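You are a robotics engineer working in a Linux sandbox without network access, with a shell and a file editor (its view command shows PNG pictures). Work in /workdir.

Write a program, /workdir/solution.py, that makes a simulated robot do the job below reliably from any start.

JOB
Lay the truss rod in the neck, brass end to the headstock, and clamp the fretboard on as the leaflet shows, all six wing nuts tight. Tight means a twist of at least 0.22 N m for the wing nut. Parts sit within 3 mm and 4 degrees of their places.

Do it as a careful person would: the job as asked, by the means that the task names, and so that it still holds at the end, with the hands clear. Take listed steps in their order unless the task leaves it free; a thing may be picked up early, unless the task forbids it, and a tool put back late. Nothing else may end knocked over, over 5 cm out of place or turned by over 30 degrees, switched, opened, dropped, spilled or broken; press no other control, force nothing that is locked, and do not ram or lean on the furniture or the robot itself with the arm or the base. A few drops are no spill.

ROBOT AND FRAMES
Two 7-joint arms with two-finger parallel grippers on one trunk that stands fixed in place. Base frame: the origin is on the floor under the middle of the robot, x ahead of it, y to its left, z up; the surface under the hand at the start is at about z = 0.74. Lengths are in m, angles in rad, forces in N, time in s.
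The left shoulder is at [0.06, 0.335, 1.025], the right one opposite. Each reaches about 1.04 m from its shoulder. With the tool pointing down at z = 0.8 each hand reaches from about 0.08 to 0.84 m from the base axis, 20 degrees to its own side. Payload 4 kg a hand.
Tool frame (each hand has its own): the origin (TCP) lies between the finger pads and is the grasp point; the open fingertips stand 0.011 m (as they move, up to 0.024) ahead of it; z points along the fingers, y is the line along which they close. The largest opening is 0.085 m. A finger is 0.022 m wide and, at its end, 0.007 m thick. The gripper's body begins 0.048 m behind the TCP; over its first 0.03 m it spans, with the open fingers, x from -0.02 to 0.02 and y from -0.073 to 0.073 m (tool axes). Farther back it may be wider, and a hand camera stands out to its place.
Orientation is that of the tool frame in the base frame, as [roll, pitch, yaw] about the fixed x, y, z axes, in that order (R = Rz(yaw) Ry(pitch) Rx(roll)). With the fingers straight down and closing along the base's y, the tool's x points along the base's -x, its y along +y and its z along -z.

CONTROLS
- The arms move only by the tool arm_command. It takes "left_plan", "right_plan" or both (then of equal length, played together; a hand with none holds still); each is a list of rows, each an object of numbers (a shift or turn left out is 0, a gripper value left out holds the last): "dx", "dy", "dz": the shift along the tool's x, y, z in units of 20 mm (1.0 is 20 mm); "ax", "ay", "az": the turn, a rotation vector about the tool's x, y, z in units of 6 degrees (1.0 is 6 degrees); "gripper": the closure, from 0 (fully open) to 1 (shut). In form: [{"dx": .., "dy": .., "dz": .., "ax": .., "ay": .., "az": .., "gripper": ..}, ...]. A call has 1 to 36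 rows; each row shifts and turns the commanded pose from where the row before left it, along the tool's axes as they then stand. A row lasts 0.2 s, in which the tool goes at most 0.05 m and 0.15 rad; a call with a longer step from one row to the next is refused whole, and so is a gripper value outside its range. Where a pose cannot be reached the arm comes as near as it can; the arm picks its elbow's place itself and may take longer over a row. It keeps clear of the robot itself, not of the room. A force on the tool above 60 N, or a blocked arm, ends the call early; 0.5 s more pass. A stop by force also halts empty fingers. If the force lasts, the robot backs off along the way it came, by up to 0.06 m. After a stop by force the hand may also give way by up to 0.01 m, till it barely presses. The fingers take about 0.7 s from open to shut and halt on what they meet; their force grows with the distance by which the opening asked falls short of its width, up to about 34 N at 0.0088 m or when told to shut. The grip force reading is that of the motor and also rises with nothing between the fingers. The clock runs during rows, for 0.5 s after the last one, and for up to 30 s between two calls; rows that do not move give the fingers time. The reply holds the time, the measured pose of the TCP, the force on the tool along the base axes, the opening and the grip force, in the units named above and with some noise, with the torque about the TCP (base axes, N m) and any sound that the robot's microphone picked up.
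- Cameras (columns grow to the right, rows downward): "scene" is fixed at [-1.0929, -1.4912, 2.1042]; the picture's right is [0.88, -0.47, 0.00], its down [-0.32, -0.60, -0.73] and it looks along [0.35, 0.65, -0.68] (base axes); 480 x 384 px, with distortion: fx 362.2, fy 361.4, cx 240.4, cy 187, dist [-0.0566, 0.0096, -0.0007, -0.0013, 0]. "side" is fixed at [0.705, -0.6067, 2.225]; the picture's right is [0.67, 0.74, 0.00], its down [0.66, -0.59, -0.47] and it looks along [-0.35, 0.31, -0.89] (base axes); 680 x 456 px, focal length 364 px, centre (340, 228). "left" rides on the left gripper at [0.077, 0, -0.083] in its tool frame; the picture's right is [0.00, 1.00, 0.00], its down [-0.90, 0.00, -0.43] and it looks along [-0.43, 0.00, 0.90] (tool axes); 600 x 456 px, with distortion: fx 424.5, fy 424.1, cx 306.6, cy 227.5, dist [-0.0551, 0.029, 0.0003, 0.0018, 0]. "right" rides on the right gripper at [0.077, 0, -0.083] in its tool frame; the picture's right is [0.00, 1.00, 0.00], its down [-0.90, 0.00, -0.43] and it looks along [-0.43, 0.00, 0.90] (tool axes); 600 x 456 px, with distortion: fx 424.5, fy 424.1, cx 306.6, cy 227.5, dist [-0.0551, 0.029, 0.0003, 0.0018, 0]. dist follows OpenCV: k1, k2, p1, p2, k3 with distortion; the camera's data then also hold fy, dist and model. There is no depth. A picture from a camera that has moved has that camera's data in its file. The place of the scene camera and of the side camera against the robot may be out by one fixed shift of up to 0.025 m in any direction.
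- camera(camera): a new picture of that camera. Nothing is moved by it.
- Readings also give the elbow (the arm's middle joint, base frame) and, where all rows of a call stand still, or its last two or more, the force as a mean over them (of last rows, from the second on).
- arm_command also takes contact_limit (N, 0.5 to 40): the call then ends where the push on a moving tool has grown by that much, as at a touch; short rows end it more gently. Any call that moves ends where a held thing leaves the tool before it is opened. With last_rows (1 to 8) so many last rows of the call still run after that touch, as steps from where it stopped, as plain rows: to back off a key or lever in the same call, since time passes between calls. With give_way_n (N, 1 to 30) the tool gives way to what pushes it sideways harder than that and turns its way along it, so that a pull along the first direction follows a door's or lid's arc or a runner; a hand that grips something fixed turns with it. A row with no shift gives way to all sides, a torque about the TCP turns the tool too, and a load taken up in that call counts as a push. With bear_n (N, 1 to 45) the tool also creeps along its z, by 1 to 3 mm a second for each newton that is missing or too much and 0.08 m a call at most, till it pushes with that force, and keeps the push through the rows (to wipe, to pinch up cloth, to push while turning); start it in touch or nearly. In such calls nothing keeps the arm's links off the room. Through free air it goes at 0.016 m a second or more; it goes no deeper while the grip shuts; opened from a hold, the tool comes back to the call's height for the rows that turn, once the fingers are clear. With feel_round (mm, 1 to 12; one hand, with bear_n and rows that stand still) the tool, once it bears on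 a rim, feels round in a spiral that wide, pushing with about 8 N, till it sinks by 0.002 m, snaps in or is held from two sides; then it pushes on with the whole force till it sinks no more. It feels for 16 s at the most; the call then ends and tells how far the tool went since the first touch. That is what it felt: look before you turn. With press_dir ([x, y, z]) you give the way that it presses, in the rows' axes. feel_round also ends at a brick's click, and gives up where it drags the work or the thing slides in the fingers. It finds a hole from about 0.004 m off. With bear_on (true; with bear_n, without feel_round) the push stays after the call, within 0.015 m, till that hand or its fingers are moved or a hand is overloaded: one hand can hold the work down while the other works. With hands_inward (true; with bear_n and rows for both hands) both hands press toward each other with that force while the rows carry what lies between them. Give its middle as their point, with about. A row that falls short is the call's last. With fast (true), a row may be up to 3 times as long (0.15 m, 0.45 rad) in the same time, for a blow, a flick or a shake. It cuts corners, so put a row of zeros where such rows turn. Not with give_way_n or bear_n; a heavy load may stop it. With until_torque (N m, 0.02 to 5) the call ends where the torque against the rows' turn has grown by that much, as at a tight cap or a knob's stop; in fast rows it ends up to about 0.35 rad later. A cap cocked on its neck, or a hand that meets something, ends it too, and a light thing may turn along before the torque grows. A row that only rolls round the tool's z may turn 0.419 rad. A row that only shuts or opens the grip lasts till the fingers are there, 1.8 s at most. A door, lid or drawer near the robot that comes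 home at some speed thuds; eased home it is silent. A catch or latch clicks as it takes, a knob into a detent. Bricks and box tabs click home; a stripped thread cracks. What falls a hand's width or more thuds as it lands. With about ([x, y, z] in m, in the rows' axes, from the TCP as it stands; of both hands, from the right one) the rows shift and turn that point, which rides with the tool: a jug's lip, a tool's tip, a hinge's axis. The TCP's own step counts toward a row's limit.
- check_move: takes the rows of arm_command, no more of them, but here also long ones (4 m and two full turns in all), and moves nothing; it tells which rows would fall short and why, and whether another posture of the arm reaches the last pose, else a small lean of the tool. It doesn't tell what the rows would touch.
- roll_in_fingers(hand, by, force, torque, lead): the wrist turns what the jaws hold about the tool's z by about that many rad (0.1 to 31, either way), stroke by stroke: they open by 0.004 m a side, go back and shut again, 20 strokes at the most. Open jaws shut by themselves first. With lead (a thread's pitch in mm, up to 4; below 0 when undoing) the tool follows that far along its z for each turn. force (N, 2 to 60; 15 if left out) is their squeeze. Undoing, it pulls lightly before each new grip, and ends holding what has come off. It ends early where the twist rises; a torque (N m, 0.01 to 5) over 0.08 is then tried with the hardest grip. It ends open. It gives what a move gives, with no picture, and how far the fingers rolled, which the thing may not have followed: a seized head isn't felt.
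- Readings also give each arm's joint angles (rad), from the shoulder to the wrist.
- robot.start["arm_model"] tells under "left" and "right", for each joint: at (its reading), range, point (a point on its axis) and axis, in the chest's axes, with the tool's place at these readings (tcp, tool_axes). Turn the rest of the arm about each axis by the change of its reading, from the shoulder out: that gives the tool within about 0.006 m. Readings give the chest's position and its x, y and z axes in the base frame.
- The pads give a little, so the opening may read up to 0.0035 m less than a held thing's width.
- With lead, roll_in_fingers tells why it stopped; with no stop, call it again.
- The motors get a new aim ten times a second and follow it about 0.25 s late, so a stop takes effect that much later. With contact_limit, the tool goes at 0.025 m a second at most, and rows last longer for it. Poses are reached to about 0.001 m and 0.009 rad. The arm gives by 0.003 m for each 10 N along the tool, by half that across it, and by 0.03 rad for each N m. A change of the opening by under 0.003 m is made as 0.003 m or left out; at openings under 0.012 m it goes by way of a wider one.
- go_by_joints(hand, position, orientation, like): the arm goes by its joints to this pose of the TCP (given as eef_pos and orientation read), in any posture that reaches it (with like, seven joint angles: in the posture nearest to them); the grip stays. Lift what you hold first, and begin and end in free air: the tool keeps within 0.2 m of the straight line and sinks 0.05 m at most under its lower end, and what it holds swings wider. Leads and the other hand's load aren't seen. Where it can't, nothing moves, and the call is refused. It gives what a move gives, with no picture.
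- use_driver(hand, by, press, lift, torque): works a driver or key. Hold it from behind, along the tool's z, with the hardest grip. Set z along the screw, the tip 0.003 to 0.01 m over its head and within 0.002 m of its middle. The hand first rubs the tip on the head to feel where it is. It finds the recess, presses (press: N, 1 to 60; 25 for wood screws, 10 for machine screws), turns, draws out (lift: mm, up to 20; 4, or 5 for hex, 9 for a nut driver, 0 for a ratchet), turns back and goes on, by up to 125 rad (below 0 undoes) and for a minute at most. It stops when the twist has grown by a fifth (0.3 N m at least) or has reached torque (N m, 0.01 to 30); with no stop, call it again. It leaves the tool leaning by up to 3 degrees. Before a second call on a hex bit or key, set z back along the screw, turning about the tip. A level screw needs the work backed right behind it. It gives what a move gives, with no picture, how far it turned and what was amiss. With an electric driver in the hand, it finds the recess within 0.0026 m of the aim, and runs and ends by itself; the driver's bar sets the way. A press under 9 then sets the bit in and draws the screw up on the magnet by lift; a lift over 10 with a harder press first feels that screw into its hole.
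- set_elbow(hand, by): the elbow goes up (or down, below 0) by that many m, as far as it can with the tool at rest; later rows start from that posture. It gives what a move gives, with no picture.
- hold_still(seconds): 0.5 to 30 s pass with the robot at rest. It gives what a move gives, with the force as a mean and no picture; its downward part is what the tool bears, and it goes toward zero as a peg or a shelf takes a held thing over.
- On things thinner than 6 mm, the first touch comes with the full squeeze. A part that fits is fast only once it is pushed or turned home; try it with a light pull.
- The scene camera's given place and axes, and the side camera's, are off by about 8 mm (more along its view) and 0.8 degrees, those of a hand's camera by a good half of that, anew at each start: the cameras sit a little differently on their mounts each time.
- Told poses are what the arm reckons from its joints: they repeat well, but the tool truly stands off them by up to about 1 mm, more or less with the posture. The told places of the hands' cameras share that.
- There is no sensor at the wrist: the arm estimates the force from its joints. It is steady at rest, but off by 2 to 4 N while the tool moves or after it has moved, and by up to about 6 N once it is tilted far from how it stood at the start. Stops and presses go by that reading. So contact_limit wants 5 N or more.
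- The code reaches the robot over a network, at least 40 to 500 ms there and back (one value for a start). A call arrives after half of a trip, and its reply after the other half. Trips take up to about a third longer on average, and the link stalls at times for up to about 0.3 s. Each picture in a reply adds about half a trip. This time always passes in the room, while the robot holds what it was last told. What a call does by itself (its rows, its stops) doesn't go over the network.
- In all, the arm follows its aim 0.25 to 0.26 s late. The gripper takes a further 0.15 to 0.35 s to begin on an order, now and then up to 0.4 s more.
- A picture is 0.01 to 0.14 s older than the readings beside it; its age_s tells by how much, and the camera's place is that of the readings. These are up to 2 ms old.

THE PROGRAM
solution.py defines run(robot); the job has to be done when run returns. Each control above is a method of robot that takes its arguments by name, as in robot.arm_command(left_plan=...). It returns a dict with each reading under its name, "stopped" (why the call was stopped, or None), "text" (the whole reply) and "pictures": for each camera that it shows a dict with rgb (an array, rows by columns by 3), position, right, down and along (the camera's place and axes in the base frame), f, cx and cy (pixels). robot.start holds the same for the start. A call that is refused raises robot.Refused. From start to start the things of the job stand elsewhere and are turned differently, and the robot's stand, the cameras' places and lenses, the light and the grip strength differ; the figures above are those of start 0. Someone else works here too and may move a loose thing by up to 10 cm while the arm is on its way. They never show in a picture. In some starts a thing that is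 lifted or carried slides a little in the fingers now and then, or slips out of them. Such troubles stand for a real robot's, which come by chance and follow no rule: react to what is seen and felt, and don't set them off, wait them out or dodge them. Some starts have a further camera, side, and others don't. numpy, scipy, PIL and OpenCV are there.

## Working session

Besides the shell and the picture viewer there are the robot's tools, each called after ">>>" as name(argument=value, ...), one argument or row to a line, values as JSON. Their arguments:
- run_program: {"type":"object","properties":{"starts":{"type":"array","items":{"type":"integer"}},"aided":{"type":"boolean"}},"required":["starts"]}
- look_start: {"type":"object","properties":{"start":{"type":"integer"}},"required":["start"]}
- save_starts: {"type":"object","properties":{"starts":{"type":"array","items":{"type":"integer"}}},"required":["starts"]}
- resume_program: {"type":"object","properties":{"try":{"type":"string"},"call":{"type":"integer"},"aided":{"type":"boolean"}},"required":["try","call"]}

Start 0 reads:
t: 0.0
left_eef_pos: [0.4411, 0.1291, 1.0413]
left_orientation: [-3.14, -0.002, -3.138]
left_ft_force: [0.0, 0.0, 0.0]
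left_ft_torque: [0.0, 0.0, 0.0]
left_width: 0.085
left_grip_force: 0.1
left_joint angles: [0.014, 0.382, -0.681, 1.491, 0.241, 1.356, 2.429]
left_elbow: [0.213, 0.3348, 1.4172]
right_eef_pos: [0.5449, -0.3107, 0.998]
right_orientation: [-3.141, 0.002, 3.141]
right_ft_force: [0.0, 0.0, 0.0]
right_ft_torque: [0.0, 0.0, 0.0]
right_width: 0.085
right_grip_force: 0.1
right_joint angles: [-0.548, 0.688, -1.089, 1.398, 0.607, 1.412, 2.606]
right_elbow: [0.28, -0.4742, 1.353]
chest position: [-0.0001, 0.0, 1.0249]
chest axes: [[1.0, 0.0004, 0.0], [-0.0004, 1.0, 0.0], [0.0, 0.0, 1.0]]
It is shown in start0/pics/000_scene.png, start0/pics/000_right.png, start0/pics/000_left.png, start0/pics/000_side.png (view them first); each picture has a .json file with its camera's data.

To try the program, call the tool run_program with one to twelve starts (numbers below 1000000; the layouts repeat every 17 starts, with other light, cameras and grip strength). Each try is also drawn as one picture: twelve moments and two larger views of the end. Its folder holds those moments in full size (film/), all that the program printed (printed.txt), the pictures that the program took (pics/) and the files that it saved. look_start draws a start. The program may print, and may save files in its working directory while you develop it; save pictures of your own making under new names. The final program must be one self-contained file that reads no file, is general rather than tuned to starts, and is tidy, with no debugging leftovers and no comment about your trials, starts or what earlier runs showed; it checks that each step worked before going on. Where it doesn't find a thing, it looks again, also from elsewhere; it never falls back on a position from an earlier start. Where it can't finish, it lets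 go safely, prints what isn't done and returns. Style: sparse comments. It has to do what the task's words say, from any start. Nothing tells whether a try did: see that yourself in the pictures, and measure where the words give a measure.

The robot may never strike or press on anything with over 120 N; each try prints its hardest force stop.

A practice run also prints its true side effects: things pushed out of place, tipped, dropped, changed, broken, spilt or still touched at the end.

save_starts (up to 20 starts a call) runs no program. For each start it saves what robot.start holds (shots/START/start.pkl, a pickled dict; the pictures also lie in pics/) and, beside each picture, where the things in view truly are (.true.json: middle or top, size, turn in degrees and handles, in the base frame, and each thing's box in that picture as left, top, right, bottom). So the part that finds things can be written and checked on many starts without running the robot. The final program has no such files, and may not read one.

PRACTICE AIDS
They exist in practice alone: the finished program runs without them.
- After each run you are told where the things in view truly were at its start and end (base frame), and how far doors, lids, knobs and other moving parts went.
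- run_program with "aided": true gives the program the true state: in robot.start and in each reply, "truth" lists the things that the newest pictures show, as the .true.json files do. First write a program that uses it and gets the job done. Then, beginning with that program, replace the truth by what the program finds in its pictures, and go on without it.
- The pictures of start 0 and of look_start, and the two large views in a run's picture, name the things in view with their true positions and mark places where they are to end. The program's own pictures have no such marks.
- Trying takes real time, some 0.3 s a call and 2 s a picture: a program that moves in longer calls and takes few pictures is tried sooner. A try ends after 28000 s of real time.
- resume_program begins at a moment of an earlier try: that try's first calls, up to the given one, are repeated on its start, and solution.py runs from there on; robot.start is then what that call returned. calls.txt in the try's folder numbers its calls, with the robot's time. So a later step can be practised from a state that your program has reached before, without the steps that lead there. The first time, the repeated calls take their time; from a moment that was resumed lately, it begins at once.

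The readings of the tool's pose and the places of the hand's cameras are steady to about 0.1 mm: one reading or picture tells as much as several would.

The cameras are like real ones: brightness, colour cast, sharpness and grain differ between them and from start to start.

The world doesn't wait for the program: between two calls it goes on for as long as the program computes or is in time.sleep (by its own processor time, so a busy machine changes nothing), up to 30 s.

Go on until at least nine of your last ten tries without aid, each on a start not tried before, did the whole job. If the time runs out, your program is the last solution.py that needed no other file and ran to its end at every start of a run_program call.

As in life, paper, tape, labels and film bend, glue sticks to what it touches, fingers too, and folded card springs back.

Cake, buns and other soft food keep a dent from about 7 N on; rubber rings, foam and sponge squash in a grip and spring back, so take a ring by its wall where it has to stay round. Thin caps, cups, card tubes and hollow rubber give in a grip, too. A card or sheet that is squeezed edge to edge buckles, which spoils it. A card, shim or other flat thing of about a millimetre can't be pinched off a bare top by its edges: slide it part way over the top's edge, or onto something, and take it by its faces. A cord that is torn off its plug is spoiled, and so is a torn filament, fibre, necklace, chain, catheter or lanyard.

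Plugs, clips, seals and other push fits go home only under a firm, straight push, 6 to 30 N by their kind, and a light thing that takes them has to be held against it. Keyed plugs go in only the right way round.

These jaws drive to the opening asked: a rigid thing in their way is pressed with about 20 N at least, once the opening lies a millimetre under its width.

```bash
cd /workdir; ls -laR . | head -60; for f in start0/pics/*.json; do echo $f; cat $f; echo; done
```

```text
.:
total 16
drwxr-xr-x  4 agent agent 4096 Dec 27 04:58 .
drwxr-xr-x 22 root  root  4096 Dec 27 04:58 ..
drwxr-xr-x  2 agent agent 4096 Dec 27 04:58 pics
drwxr-xr-x  3 agent agent 4096 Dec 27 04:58 start0

./pics:
total 8
drwxr-xr-x 2 agent agent 4096 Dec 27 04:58 .
drwxr-xr-x 4 agent agent 4096 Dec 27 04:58 ..

./start0:
total 12
drwxr-xr-x 3 agent agent 4096 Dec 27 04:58 .
drwxr-xr-x 4 agent agent 4096 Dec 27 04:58 ..
drwxr-xr-x 2 agent agent 4096 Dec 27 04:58 pics

./start0/pics:
total 1604
drwxr-xr-x 2 agent agent   4096 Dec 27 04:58 .
drwxr-xr-x 3 agent agent   4096 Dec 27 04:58 ..
-rw-r--r-- 1 agent agent    266 Jan  1  1970 000_left.json
-rw-r--r-- 1 agent agent 353608 Jan  1  1970 000_left.png
-rw-r--r-- 1 agent agent    269 Jan  1  1970 000_right.json
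-rw-r--r-- 1 agent agent 408727 Jan  1  1970 000_right.png
-rw-r--r-- 1 agent agent    280 Jan  1  1970 000_scene.json
-rw-r--r-- 1 agent agent 296847 Jan  1  1970 000_scene.png
-rw-r--r-- 1 agent agent    195 Jan  1  1970 000_side.json
-rw-r--r-- 1 agent agent 549343 Jan  1  1970 000_side.png
start0/pics/000_left.json
{"position": [0.364, 0.1284, 1.1244], "right": [-0.0027, 1.0, -0.0013], "down": [0.9028, 0.0029, 0.43], "along": [0.43, -0.0, -0.9028], "f": 424.5, "cx": 306.6, "cy": 227.5, "fy": 424.1, "dist": [-0.0551, 0.029, 0.0003, 0.0018, 0], "model": "radial", "age_s": 0.014}
start0/pics/000_right.json
{"position": [0.4691, -0.3125, 1.0811], "right": [-0.0003, 1.0, -0.0], "down": [0.9014, 0.0003, 0.433], "along": [0.433, 0.0002, -0.9014], "f": 424.5, "cx": 306.6, "cy": 227.5, "fy": 424.1, "dist": [-0.0551, 0.029, 0.0003, 0.0018, 0], "model": "radial", "age_s": 0.038}
start0/pics/000_scene.json
{"position": [-1.0929, -1.4912, 2.1042], "right": [0.8814, -0.4724, 0.0], "down": [-0.3215, -0.5998, -0.7327], "along": [0.3461, 0.6458, -0.6805], "f": 362.2, "cx": 240.4, "cy": 187.0, "fy": 361.4, "dist": [-0.0566, 0.0096, -0.0007, -0.0013, 0], "model": "radial", "age_s": 0.042}
start0/pics/000_side.json
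{"position": [0.705, -0.6067, 2.225], "right": [0.6694, 0.7429, 0.0], "down": [0.6574, -0.5924, -0.4657], "along": [-0.3459, 0.3117, -0.885], "f": 364.3, "cx": 340.0, "cy": 228.0, "age_s": 0.022}
```

View /workdir/start0/pics/000_scene.png

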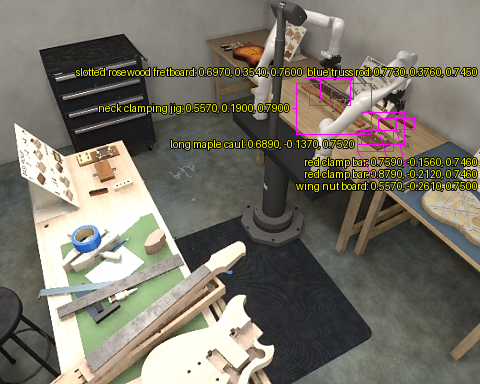

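View /workdir/start0/pics/000_right.png

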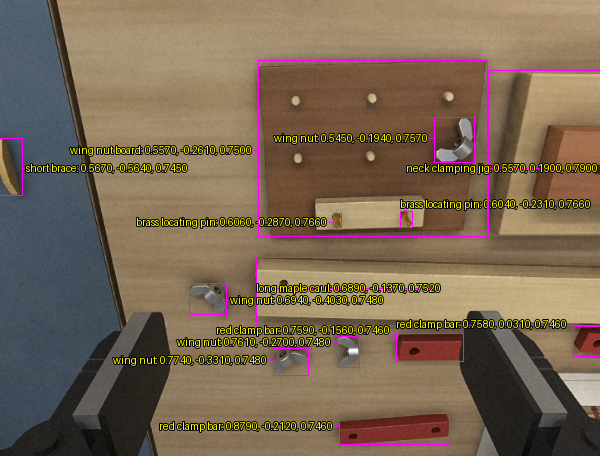

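View /workdir/start0/pics/000_left.png

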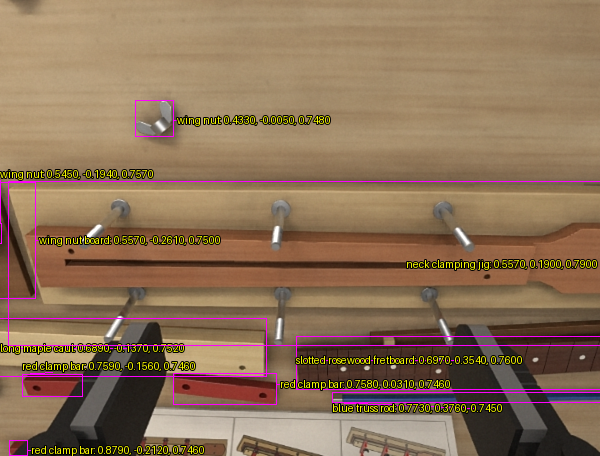

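View /workdir/start0/pics/000_side.png

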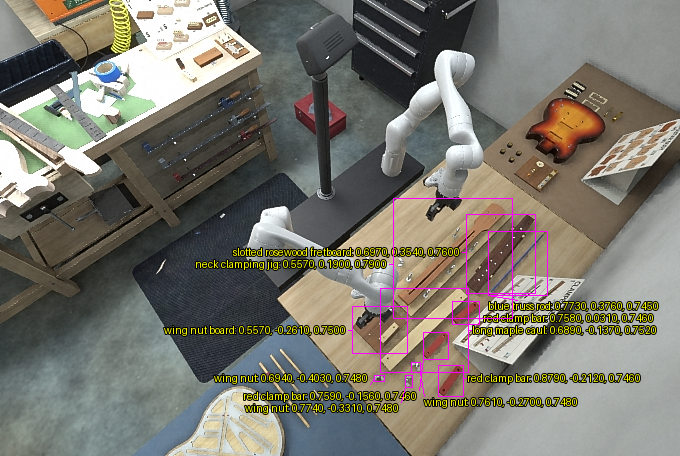

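>>> save_starts(
  starts=[0,1,2,3,4,5,6,7,8,9,10,11,12,13,14,15,16],
)

```text
shots/0: start.pkl, pics/000_scene.true.json, pics/000_right.true.json, pics/000_left.true.json, pics/000_side.true.json
shots/1: start.pkl, pics/000_scene.true.json, pics/000_right.true.json, pics/000_left.true.json, pics/000_side.true.json
shots/2: start.pkl, pics/000_scene.true.json, pics/000_right.true.json, pics/000_left.true.json, pics/000_side.true.json
shots/3: start.pkl, pics/000_scene.true.json, pics/000_right.true.json, pics/000_left.true.json, pics/000_side.true.json
shots/4: start.pkl, pics/000_scene.true.json, pics/000_right.true.json, pics/000_left.true.json, pics/000_side.true.json
shots/5: start.pkl, pics/000_scene.true.json, pics/000_right.true.json, pics/000_left.true.json, pics/000_side.true.json
shots/6: start.pkl, pics/000_scene.true.json, pics/000_right.true.json, pics/000_left.true.json, pics/000_side.true.json
shots/7: start.pkl, pics/000_scene.true.json, pics/000_right.true.json, pics/000_left.true.json, pics/000_side.true.json
shots/8: start.pkl, pics/000_scene.true.json, pics/000_right.true.json, pics/000_left.true.json, pics/000_side.true.json
shots/9: start.pkl, pics/000_scene.true.json, pics/000_right.true.json, pics/000_left.true.json, pics/000_side.true.json
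shots/10: start.pkl, pics/000_scene.true.json, pics/000_right.true.json, pics/000_left.true.json, pics/000_side.true.json
shots/11: start.pkl, pics/000_scene.true.json, pics/000_right.true.json, pics/000_left.true.json, pics/000_side.true.json
shots/12: start.pkl, pics/000_scene.true.json, pics/000_right.true.json, pics/000_left.true.json, pics/000_side.true.json
shots/13: start.pkl, pics/000_scene.true.json, pics/000_right.true.json, pics/000_left.true.json, pics/000_side.true.json
shots/14: start.pkl, pics/000_scene.true.json, pics/000_right.true.json, pics/000_left.true.json, pics/000_side.true.json
shots/15: start.pkl, pics/000_scene.true.json, pics/000_right.true.json, pics/000_left.true.json, pics/000_side.true.json
shots/16: start.pkl, pics/000_scene.true.json, pics/000_right.true.json, pics/000_left.true.json, pics/000_side.true.json
```

```bash
cd /workdir; ls -R shots | head -50; nproc; free -g; python3 -c "import cv2, numpy, scipy; print(cv2.__version__, numpy.__version__, scipy.__version__)"; python3 --version; pip list 2>/dev/null
```

```text
shots:
0
1
10
11
12
13
14
15
16
2
3
4
5
6
7
8
9

shots/0:
pics
start.pkl

shots/0/pics:
000_left.json
000_left.png
000_left.true.json
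000_right.json
000_right.png
000_right.true.json
000_scene.json
000_scene.png
000_scene.true.json
000_side.json
000_side.png
000_side.true.json

shots/1:
pics
start.pkl

shots/1/pics:
000_left.json
000_left.png
000_left.true.json
000_right.json
000_right.png
000_right.true.json
000_scene.json
000_scene.png
2
               total        used        free      shared  buff/cache   available
Mem:               3           0           3           0           0           3
Swap:              0           0           0
4.12.0 2.3.5 1.16.1
Python 3.13.15
```

```bash
cd /workdir; cat shots/0/pics/000_side.true.json; echo; cat shots/0/pics/000_left.true.json; echo;  cat shots/0/pics/000_right.true.json; echo; python3 -c "
import pickle
s=pickle.load(open('shots/0/start.pkl','rb'))
for k,v in s.items():
    if k!='pictures': print(k, v)
for k,v in s['pictures'].items():
    print(k, {a:(b.shape if a=='rgb' else b) for a,b in v.items()})
"
```

```text
{"time_s": 0.0, "things": [{"name": "blue truss rod", "centre": [0.773, 0.376, 0.745], "size": [0.425, 0.006, 0.009], "yaw": -89.0, "tilt": 0, "foot_top_z": [0.74, 0.749], "box": [488, 231, 547, 295]}, {"name": "slotted rosewood fretboard", "centre": [0.697, 0.354, 0.76], "size": [0.47, 0.057, 0.006], "yaw": -86.0, "tilt": 0, "foot_top_z": [0.757, 0.763], "box": [466, 214, 535, 293]}, {"name": "long maple caul", "centre": [0.689, -0.137, 0.752], "size": [0.44, 0.05, 0.024], "yaw": -92.0, "tilt": 0, "foot_top_z": [0.74, 0.764], "box": [380, 288, 468, 372]}, {"name": "brass locating pin", "centre": [0.604, -0.231, 0.766], "size": [0.005, 0.005, 0.03], "yaw": -88.0, "tilt": 0, "foot_top_z": [0.751, 0.781]}, {"name": "brass locating pin", "centre": [0.606, -0.287, 0.766], "size": [0.005, 0.005, 0.03], "yaw": -88.0, "tilt": 0, "foot_top_z":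 [0.751, 0.781]}, {"name": "red clamp bar", "centre": [0.758, 0.031, 0.746], "size": [0.025, 0.124, 0.012], "yaw": -8.0, "tilt": 0, "foot_top_z": [0.74, 0.752], "box": [452, 301, 479, 324]}, {"name": "red clamp bar", "centre": [0.759, -0.156, 0.746], "size": [0.025, 0.124, 0.012], "yaw": 0.0, "tilt": 0, "foot_top_z": [0.74, 0.752], "box": [423, 332, 448, 359]}, {"name": "red clamp bar", "centre": [0.879, -0.212, 0.746], "size": [0.025, 0.124, 0.012], "yaw": 5.0, "tilt": 0, "foot_top_z": [0.74, 0.752], "box": [438, 365, 463, 396]}, {"name": "wing nut", "centre": [0.433, -0.005, 0.748], "size": [0.039, 0.017, 0.021], "yaw": -54.0, "tilt": 90, "foot_top_z": [0.74, 0.757]}, {"name": "wing nut", "centre": [0.694, -0.403, 0.748], "size": [0.039, 0.017, 0.021], "yaw": 45.0, "tilt": 90, "foot_top_z": [0.74, 0.757], "box": [374, 375, 384, 381]}, {"name": "wing nut", "centre": [0.761, -0.27, 0.748], "size": [0.039, 0.017, 0.021], "yaw": 4.0, "tilt": 90, "foot_top_z": [0.74, 0.757], "box": [411, 362, 420, 372]}, {"name": "wing nut", "centre": [0.545, -0.194, 0.757], "size": [0.039, 0.017, 0.021], "yaw": -39.0, "tilt": 90, "foot_top_z": [0.743, 0.771]}, {"name": "wing nut", "centre": [0.774, -0.331, 0.748], "size": [0.039, 0.017, 0.021], "yaw": 120.0, "tilt": 90, "foot_top_z": [0.74, 0.757], "box": [405, 375, 412, 387]}, {"name": "wing nut board", "centre": [0.557, -0.261, 0.75], "size": [0.17, 0.14, 0.021], "yaw": -88.0, "tilt": 0, "foot_top_z": [0.74, 0.761], "box": [352, 306, 407, 353]}, {"name": "neck clamping jig", "centre": [0.557, 0.19, 0.79], "size": [0.68, 0.13, 0.101], "yaw": -90.0, "tilt": 0, "foot_top_z": [0.74, 0.841], "box": [393, 198, 512, 318]}, {"name": "short brace", "centre": [0.567, -0.564, 0.745], "size": [0.048, 0.006, 0.011], "yaw": 0.0, "tilt": 0, "foot_top_z":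 [0.74, 0.751]}]}
{"time_s": 0.0, "things": [{"name": "blue truss rod", "centre": [0.773, 0.376, 0.745], "size": [0.425, 0.006, 0.009], "yaw": -89.0, "tilt": 0, "foot_top_z": [0.74, 0.749], "box": [332, 392, 619, 402]}, {"name": "slotted rosewood fretboard", "centre": [0.697, 0.354, 0.76], "size": [0.47, 0.057, 0.006], "yaw": -86.0, "tilt": 0, "foot_top_z": [0.757, 0.763], "box": [296, 336, 620, 389]}, {"name": "long maple caul", "centre": [0.689, -0.137, 0.752], "size": [0.44, 0.05, 0.024], "yaw": -92.0, "tilt": 0, "foot_top_z": [0.74, 0.764], "box": [-4, 318, 266, 376]}, {"name": "brass locating pin", "centre": [0.604, -0.231, 0.766], "size": [0.005, 0.005, 0.03], "yaw": -88.0, "tilt": 0, "foot_top_z": [0.751, 0.781]}, {"name": "brass locating pin", "centre": [0.606, -0.287, 0.766], "size": [0.005, 0.005, 0.03], "yaw": -88.0, "tilt": 0, "foot_top_z": [0.751, 0.781]}, {"name": "red clamp bar", "centre": [0.758, 0.031, 0.746], "size": [0.025, 0.124, 0.012], "yaw": -8.0, "tilt": 0, "foot_top_z": [0.74, 0.752], "box": [173, 373, 276, 404]}, {"name": "red clamp bar", "centre": [0.759, -0.156, 0.746], "size": [0.025, 0.124, 0.012], "yaw": 0.0, "tilt": 0, "foot_top_z": [0.74, 0.752], "box": [22, 374, 82, 396]}, {"name": "red clamp bar", "centre": [0.879, -0.212, 0.746], "size": [0.025, 0.124, 0.012], "yaw": 5.0, "tilt": 0, "foot_top_z": [0.74, 0.752], "box": [9, 440, 27, 455]}, {"name": "wing nut", "centre": [0.433, -0.005, 0.748], "size": [0.039, 0.017, 0.021], "yaw": -54.0, "tilt": 90, "foot_top_z": [0.74, 0.757], "box": [135, 100, 173, 136]}, {"name": "wing nut", "centre": [0.694, -0.403, 0.748], "size": [0.039, 0.017, 0.021], "yaw": 45.0, "tilt": 90, "foot_top_z": [0.74, 0.757]}, {"name": "wing nut", "centre": [0.761, -0.27, 0.748], "size": [0.039, 0.017, 0.021], "yaw": 4.0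, "tilt": 90, "foot_top_z": [0.74, 0.757]}, {"name": "wing nut", "centre": [0.545, -0.194, 0.757], "size": [0.039, 0.017, 0.021], "yaw": -39.0, "tilt": 90, "foot_top_z": [0.743, 0.771], "box": [-4, 223, 1, 243]}, {"name": "wing nut", "centre": [0.774, -0.331, 0.748], "size": [0.039, 0.017, 0.021], "yaw": 120.0, "tilt": 90, "foot_top_z": [0.74, 0.757]}, {"name": "wing nut board", "centre": [0.557, -0.261, 0.75], "size": [0.17, 0.14, 0.021], "yaw": -88.0, "tilt": 0, "foot_top_z": [0.74, 0.761], "box": [-4, 182, 35, 298]}, {"name": "neck clamping jig", "centre": [0.557, 0.19, 0.79], "size": [0.68, 0.13, 0.101], "yaw": -90.0, "tilt": 0, "foot_top_z": [0.74, 0.841], "box": [8, 181, 620, 345]}, {"name": "short brace", "centre": [0.567, -0.564, 0.745], "size": [0.048, 0.006, 0.011], "yaw": 0.0, "tilt": 0, "foot_top_z": [0.74, 0.751]}]}
{"time_s": 0.0, "things": [{"name": "blue truss rod", "centre": [0.773, 0.376, 0.745], "size": [0.425, 0.006, 0.009], "yaw": -89.0, "tilt": 0, "foot_top_z": [0.74, 0.749]}, {"name": "slotted rosewood fretboard", "centre": [0.697, 0.354, 0.76], "size": [0.47, 0.057, 0.006], "yaw": -86.0, "tilt": 0, "foot_top_z": [0.757, 0.763]}, {"name": "long maple caul", "centre": [0.689, -0.137, 0.752], "size": [0.44, 0.05, 0.024], "yaw": -92.0, "tilt": 0, "foot_top_z": [0.74, 0.764], "box": [256, 257, 620, 325]}, {"name": "brass locating pin", "centre": [0.604, -0.231, 0.766], "size": [0.005, 0.005, 0.03], "yaw": -88.0, "tilt": 0, "foot_top_z": [0.751, 0.781], "box": [400, 211, 412, 227]}, {"name": "brass locating pin", "centre": [0.606, -0.287, 0.766], "size": [0.005, 0.005, 0.03], "yaw": -88.0, "tilt": 0, "foot_top_z": [0.751, 0.781], "box": [333, 213, 341, 229]}, {"name": "red clamp bar", "centre": [0.758, 0.031, 0.746], "size": [0.025, 0.124, 0.012], "yaw":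 -8.0, "tilt": 0, "foot_top_z": [0.74, 0.752], "box": [573, 326, 620, 356]}, {"name": "red clamp bar", "centre": [0.759, -0.156, 0.746], "size": [0.025, 0.124, 0.012], "yaw": 0.0, "tilt": 0, "foot_top_z": [0.74, 0.752], "box": [396, 333, 463, 361]}, {"name": "red clamp bar", "centre": [0.879, -0.212, 0.746], "size": [0.025, 0.124, 0.012], "yaw": 5.0, "tilt": 0, "foot_top_z": [0.74, 0.752], "box": [339, 413, 449, 444]}, {"name": "wing nut", "centre": [0.433, -0.005, 0.748], "size": [0.039, 0.017, 0.021], "yaw": -54.0, "tilt": 90, "foot_top_z": [0.74, 0.757]}, {"name": "wing nut", "centre": [0.694, -0.403, 0.748], "size": [0.039, 0.017, 0.021], "yaw": 45.0, "tilt": 90, "foot_top_z": [0.74, 0.757], "box": [189, 283, 226, 314]}, {"name": "wing nut", "centre": [0.761, -0.27, 0.748], "size": [0.039, 0.017, 0.021], "yaw": 4.0, "tilt": 90, "foot_top_z": [0.74, 0.757], "box": [337, 336, 359, 367]}, {"name": "wing nut", "centre": [0.545, -0.194, 0.757], "size": [0.039, 0.017, 0.021], "yaw": -39.0, "tilt": 90, "foot_top_z": [0.743, 0.771], "box": [434, 117, 474, 162]}, {"name": "wing nut", "centre": [0.774, -0.331, 0.748], "size": [0.039, 0.017, 0.021], "yaw": 120.0, "tilt": 90, "foot_top_z": [0.74, 0.757], "box": [273, 348, 308, 375]}, {"name": "wing nut board", "centre": [0.557, -0.261, 0.75], "size": [0.17, 0.14, 0.021], "yaw": -88.0, "tilt": 0, "foot_top_z": [0.74, 0.761], "box": [258, 60, 487, 236]}, {"name": "neck clamping jig", "centre": [0.557, 0.19, 0.79], "size": [0.68, 0.13, 0.101], "yaw": -90.0, "tilt": 0, "foot_top_z": [0.74, 0.841], "box": [488, 70, 620, 235]}, {"name": "short brace", "centre": [0.567, -0.564, 0.745], "size": [0.048, 0.006, 0.011], "yaw": 0.0, "tilt": 0, "foot_top_z": [0.74, 0.751], "box": [-4, 138, 22, 195]}]}
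stopped None
text t: 0.0
left_eef_pos: [0.4411, 0.1291, 1.0413]
left_orientation: [-3.14, -0.002, -3.138]
left_ft_force: [0.0, 0.0, 0.0]
left_ft_torque: [0.0, 0.0, 0.0]
left_width: 0.085
left_grip_force: 0.1
left_joint angles: [0.014, 0.382, -0.681, 1.491, 0.241, 1.356, 2.429]
left_elbow: [0.213, 0.3348, 1.4172]
right_eef_pos: [0.5449, -0.3107, 0.998]
right_orientation: [-3.141, 0.002, 3.141]
right_ft_force: [0.0, 0.0, 0.0]
right_ft_torque: [0.0, 0.0, 0.0]
right_width: 0.085
right_grip_force: 0.1
right_joint angles: [-0.548, 0.688, -1.089, 1.398, 0.607, 1.412, 2.606]
right_elbow: [0.28, -0.4742, 1.353]
chest position: [-0.0001, 0.0, 1.0249]
chest axes: [[1.0, 0.0004, 0.0], [-0.0004, 1.0, 0.0], [0.0, 0.0, 1.0]]
t 0.0
left_eef_pos [0.4411, 0.1291, 1.0413]
left_orientation [-3.14, -0.002, -3.138]
left_ft_force [0.0, 0.0, 0.0]
left_ft_torque [0.0, 0.0, 0.0]
left_width 0.085
left_grip_force 0.1
left_joint angles [0.014, 0.382, -0.681, 1.491, 0.241, 1.356, 2.429]
left_elbow [0.213, 0.3348, 1.4172]
right_eef_pos [0.5449, -0.3107, 0.998]
right_orientation [-3.141, 0.002, 3.141]
right_ft_force [0.0, 0.0, 0.0]
right_ft_torque [0.0, 0.0, 0.0]
right_width 0.085
right_grip_force 0.1
right_joint angles [-0.548, 0.688, -1.089, 1.398, 0.607, 1.412, 2.606]
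right_elbow [0.28, -0.4742, 1.353]
chest position [-0.0001, 0.0, 1.0249]
chest axes [[1.0, 0.0004, 0.0], [-0.0004, 1.0, 0.0], [0.0, 0.0, 1.0]]
arm_model {'left': {'at': [0.01396, 0.38188, -0.67981, 1.49069, 0.24016, 1.35525, 2.42863], 'range': [[-3.05433, 3.05433], [-2.19911, 2.19911], [-3.05433, 3.05433], [0.03491, 2.53073], [-3.05433, 3.05433], [-2.04204, 2.04204], [-3.05433, 3.05433]], 'point': [[0.06, 0.33, -0.1284], [0.0601, 0.3354, 0.0], [0.1386, 0.3406, 0.1952], [0.2132, 0.3346, 0.3919], [0.3637, 0.197, 0.3487], [0.442, 0.1293, 0.326], [0.4416, 0.129, 0.1585]], 'axis': [[0.0, 0.0, -1.0], [0.014, 0.9999, 0.0], [0.3727, -0.0052, 0.928], [0.5942, 0.7694, -0.2343], [0.7403, -0.6371, -0.2146], [0.652, 0.7583, -0.002], [-0.0019, -0.001, -1.0]], 'slides': [False, False, False, False, False, False, False], 'tcp': [0.4413, 0.1289, 0.0165], 'tool_axes': [[-1.0, -0.0027, 0.0019], [-0.0027, 1.0, -0.001], [-0.0019, -0.001, -1.0]]}, 'right': {'at': [-0.54838, 0.68818, -1.08856, 1.39801, 0.60668, 1.41145, 2.60613], 'range': [[-3.05433, 3.05433], [-2.19911, 2.19911], [-3.05433, 3.05433], [0.03491, 2.53073], [-3.05433, 3.05433], [-2.04204, 2.04204], [-3.05433, 3.05433]], 'point': [[0.06, -0.33, -0.1284], [0.0572, -0.3346, 0.0], [0.1679, -0.4097, 0.1625], [0.2798, -0.4745, 0.3286], [0.4546, -0.3647, 0.2994], [0.5445, -0.3111, 0.2827], [0.5446, -0.3109, 0.1152]], 'axis': [[0.0, 0.0, 1.0], [0.5212, 0.8534, 0.0], [-0.542, 0.3311, -0.7724], [-0.3423, 0.7525, 0.5627], [-0.8492, -0.504, 0.1574], [-0.5104, 0.8599, -0.0004], [-0.0013, -0.0003, 1.0]], 'slides': [False, False, False, False, False, False, False], 'tcp': [0.5448, -0.3109, -0.0268], 'tool_axes': [[-1.0, -0.0003, -0.0013], [-0.0003, 1.0, 0.0003], [0.0013, 0.0003, -1.0]]}}
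scene {'position': array([-1.0929, -1.4912,  2.1042]), 'right': array([ 0.8814, -0.4724,  0.    ]), 'down': array([-0.3215, -0.5998, -0.7327]), 'along': array([ 0.3461,  0.6458, -0.6805]), 'f': 362.2, 'cx': 240.4, 'cy': 187.0, 'fy': 361.4, 'dist': array([-0.0566,  0.0096, -0.0007, -0.0013,  0.    ]), 'model': 'radial', 'age_s': 0.042, 'rgb': (384, 480, 3)}
right {'position': array([ 0.4691, -0.3125,  1.0811]), 'right': array([-3.e-04,  1.e+00, -0.e+00]), 'down': array([9.014e-01, 3.000e-04, 4.330e-01]), 'along': array([ 4.330e-01,  2.000e-04, -9.014e-01]), 'f': 424.5, 'cx': 306.6, 'cy': 227.5, 'fy': 424.1, 'dist': array([-0.0551,  0.029 ,  0.0003,  0.0018,  0.    ]), 'model': 'radial', 'age_s': 0.038, 'rgb': (456, 600, 3)}
left {'position': array([0.364 , 0.1284, 1.1244]), 'right': array([-0.0027,  1.    , -0.0013]), 'down': array([0.9028, 0.0029, 0.43  ]), 'along': array([ 0.43  , -0.    , -0.9028]), 'f': 424.5, 'cx': 306.6, 'cy': 227.5, 'fy': 424.1, 'dist': array([-0.0551,  0.029 ,  0.0003,  0.0018,  0.    ]), 'model': 'radial', 'age_s': 0.014, 'rgb': (456, 600, 3)}
side {'position': array([ 0.705 , -0.6067,  2.225 ]), 'right': array([0.6694, 0.7429, 0.    ]), 'down': array([ 0.6574, -0.5924, -0.4657]), 'along': array([-0.3459,  0.3117, -0.885 ]), 'f': 364.3, 'cx': 340.0, 'cy': 228.0, 'age_s': 0.022, 'rgb': (456, 680, 3)}
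```

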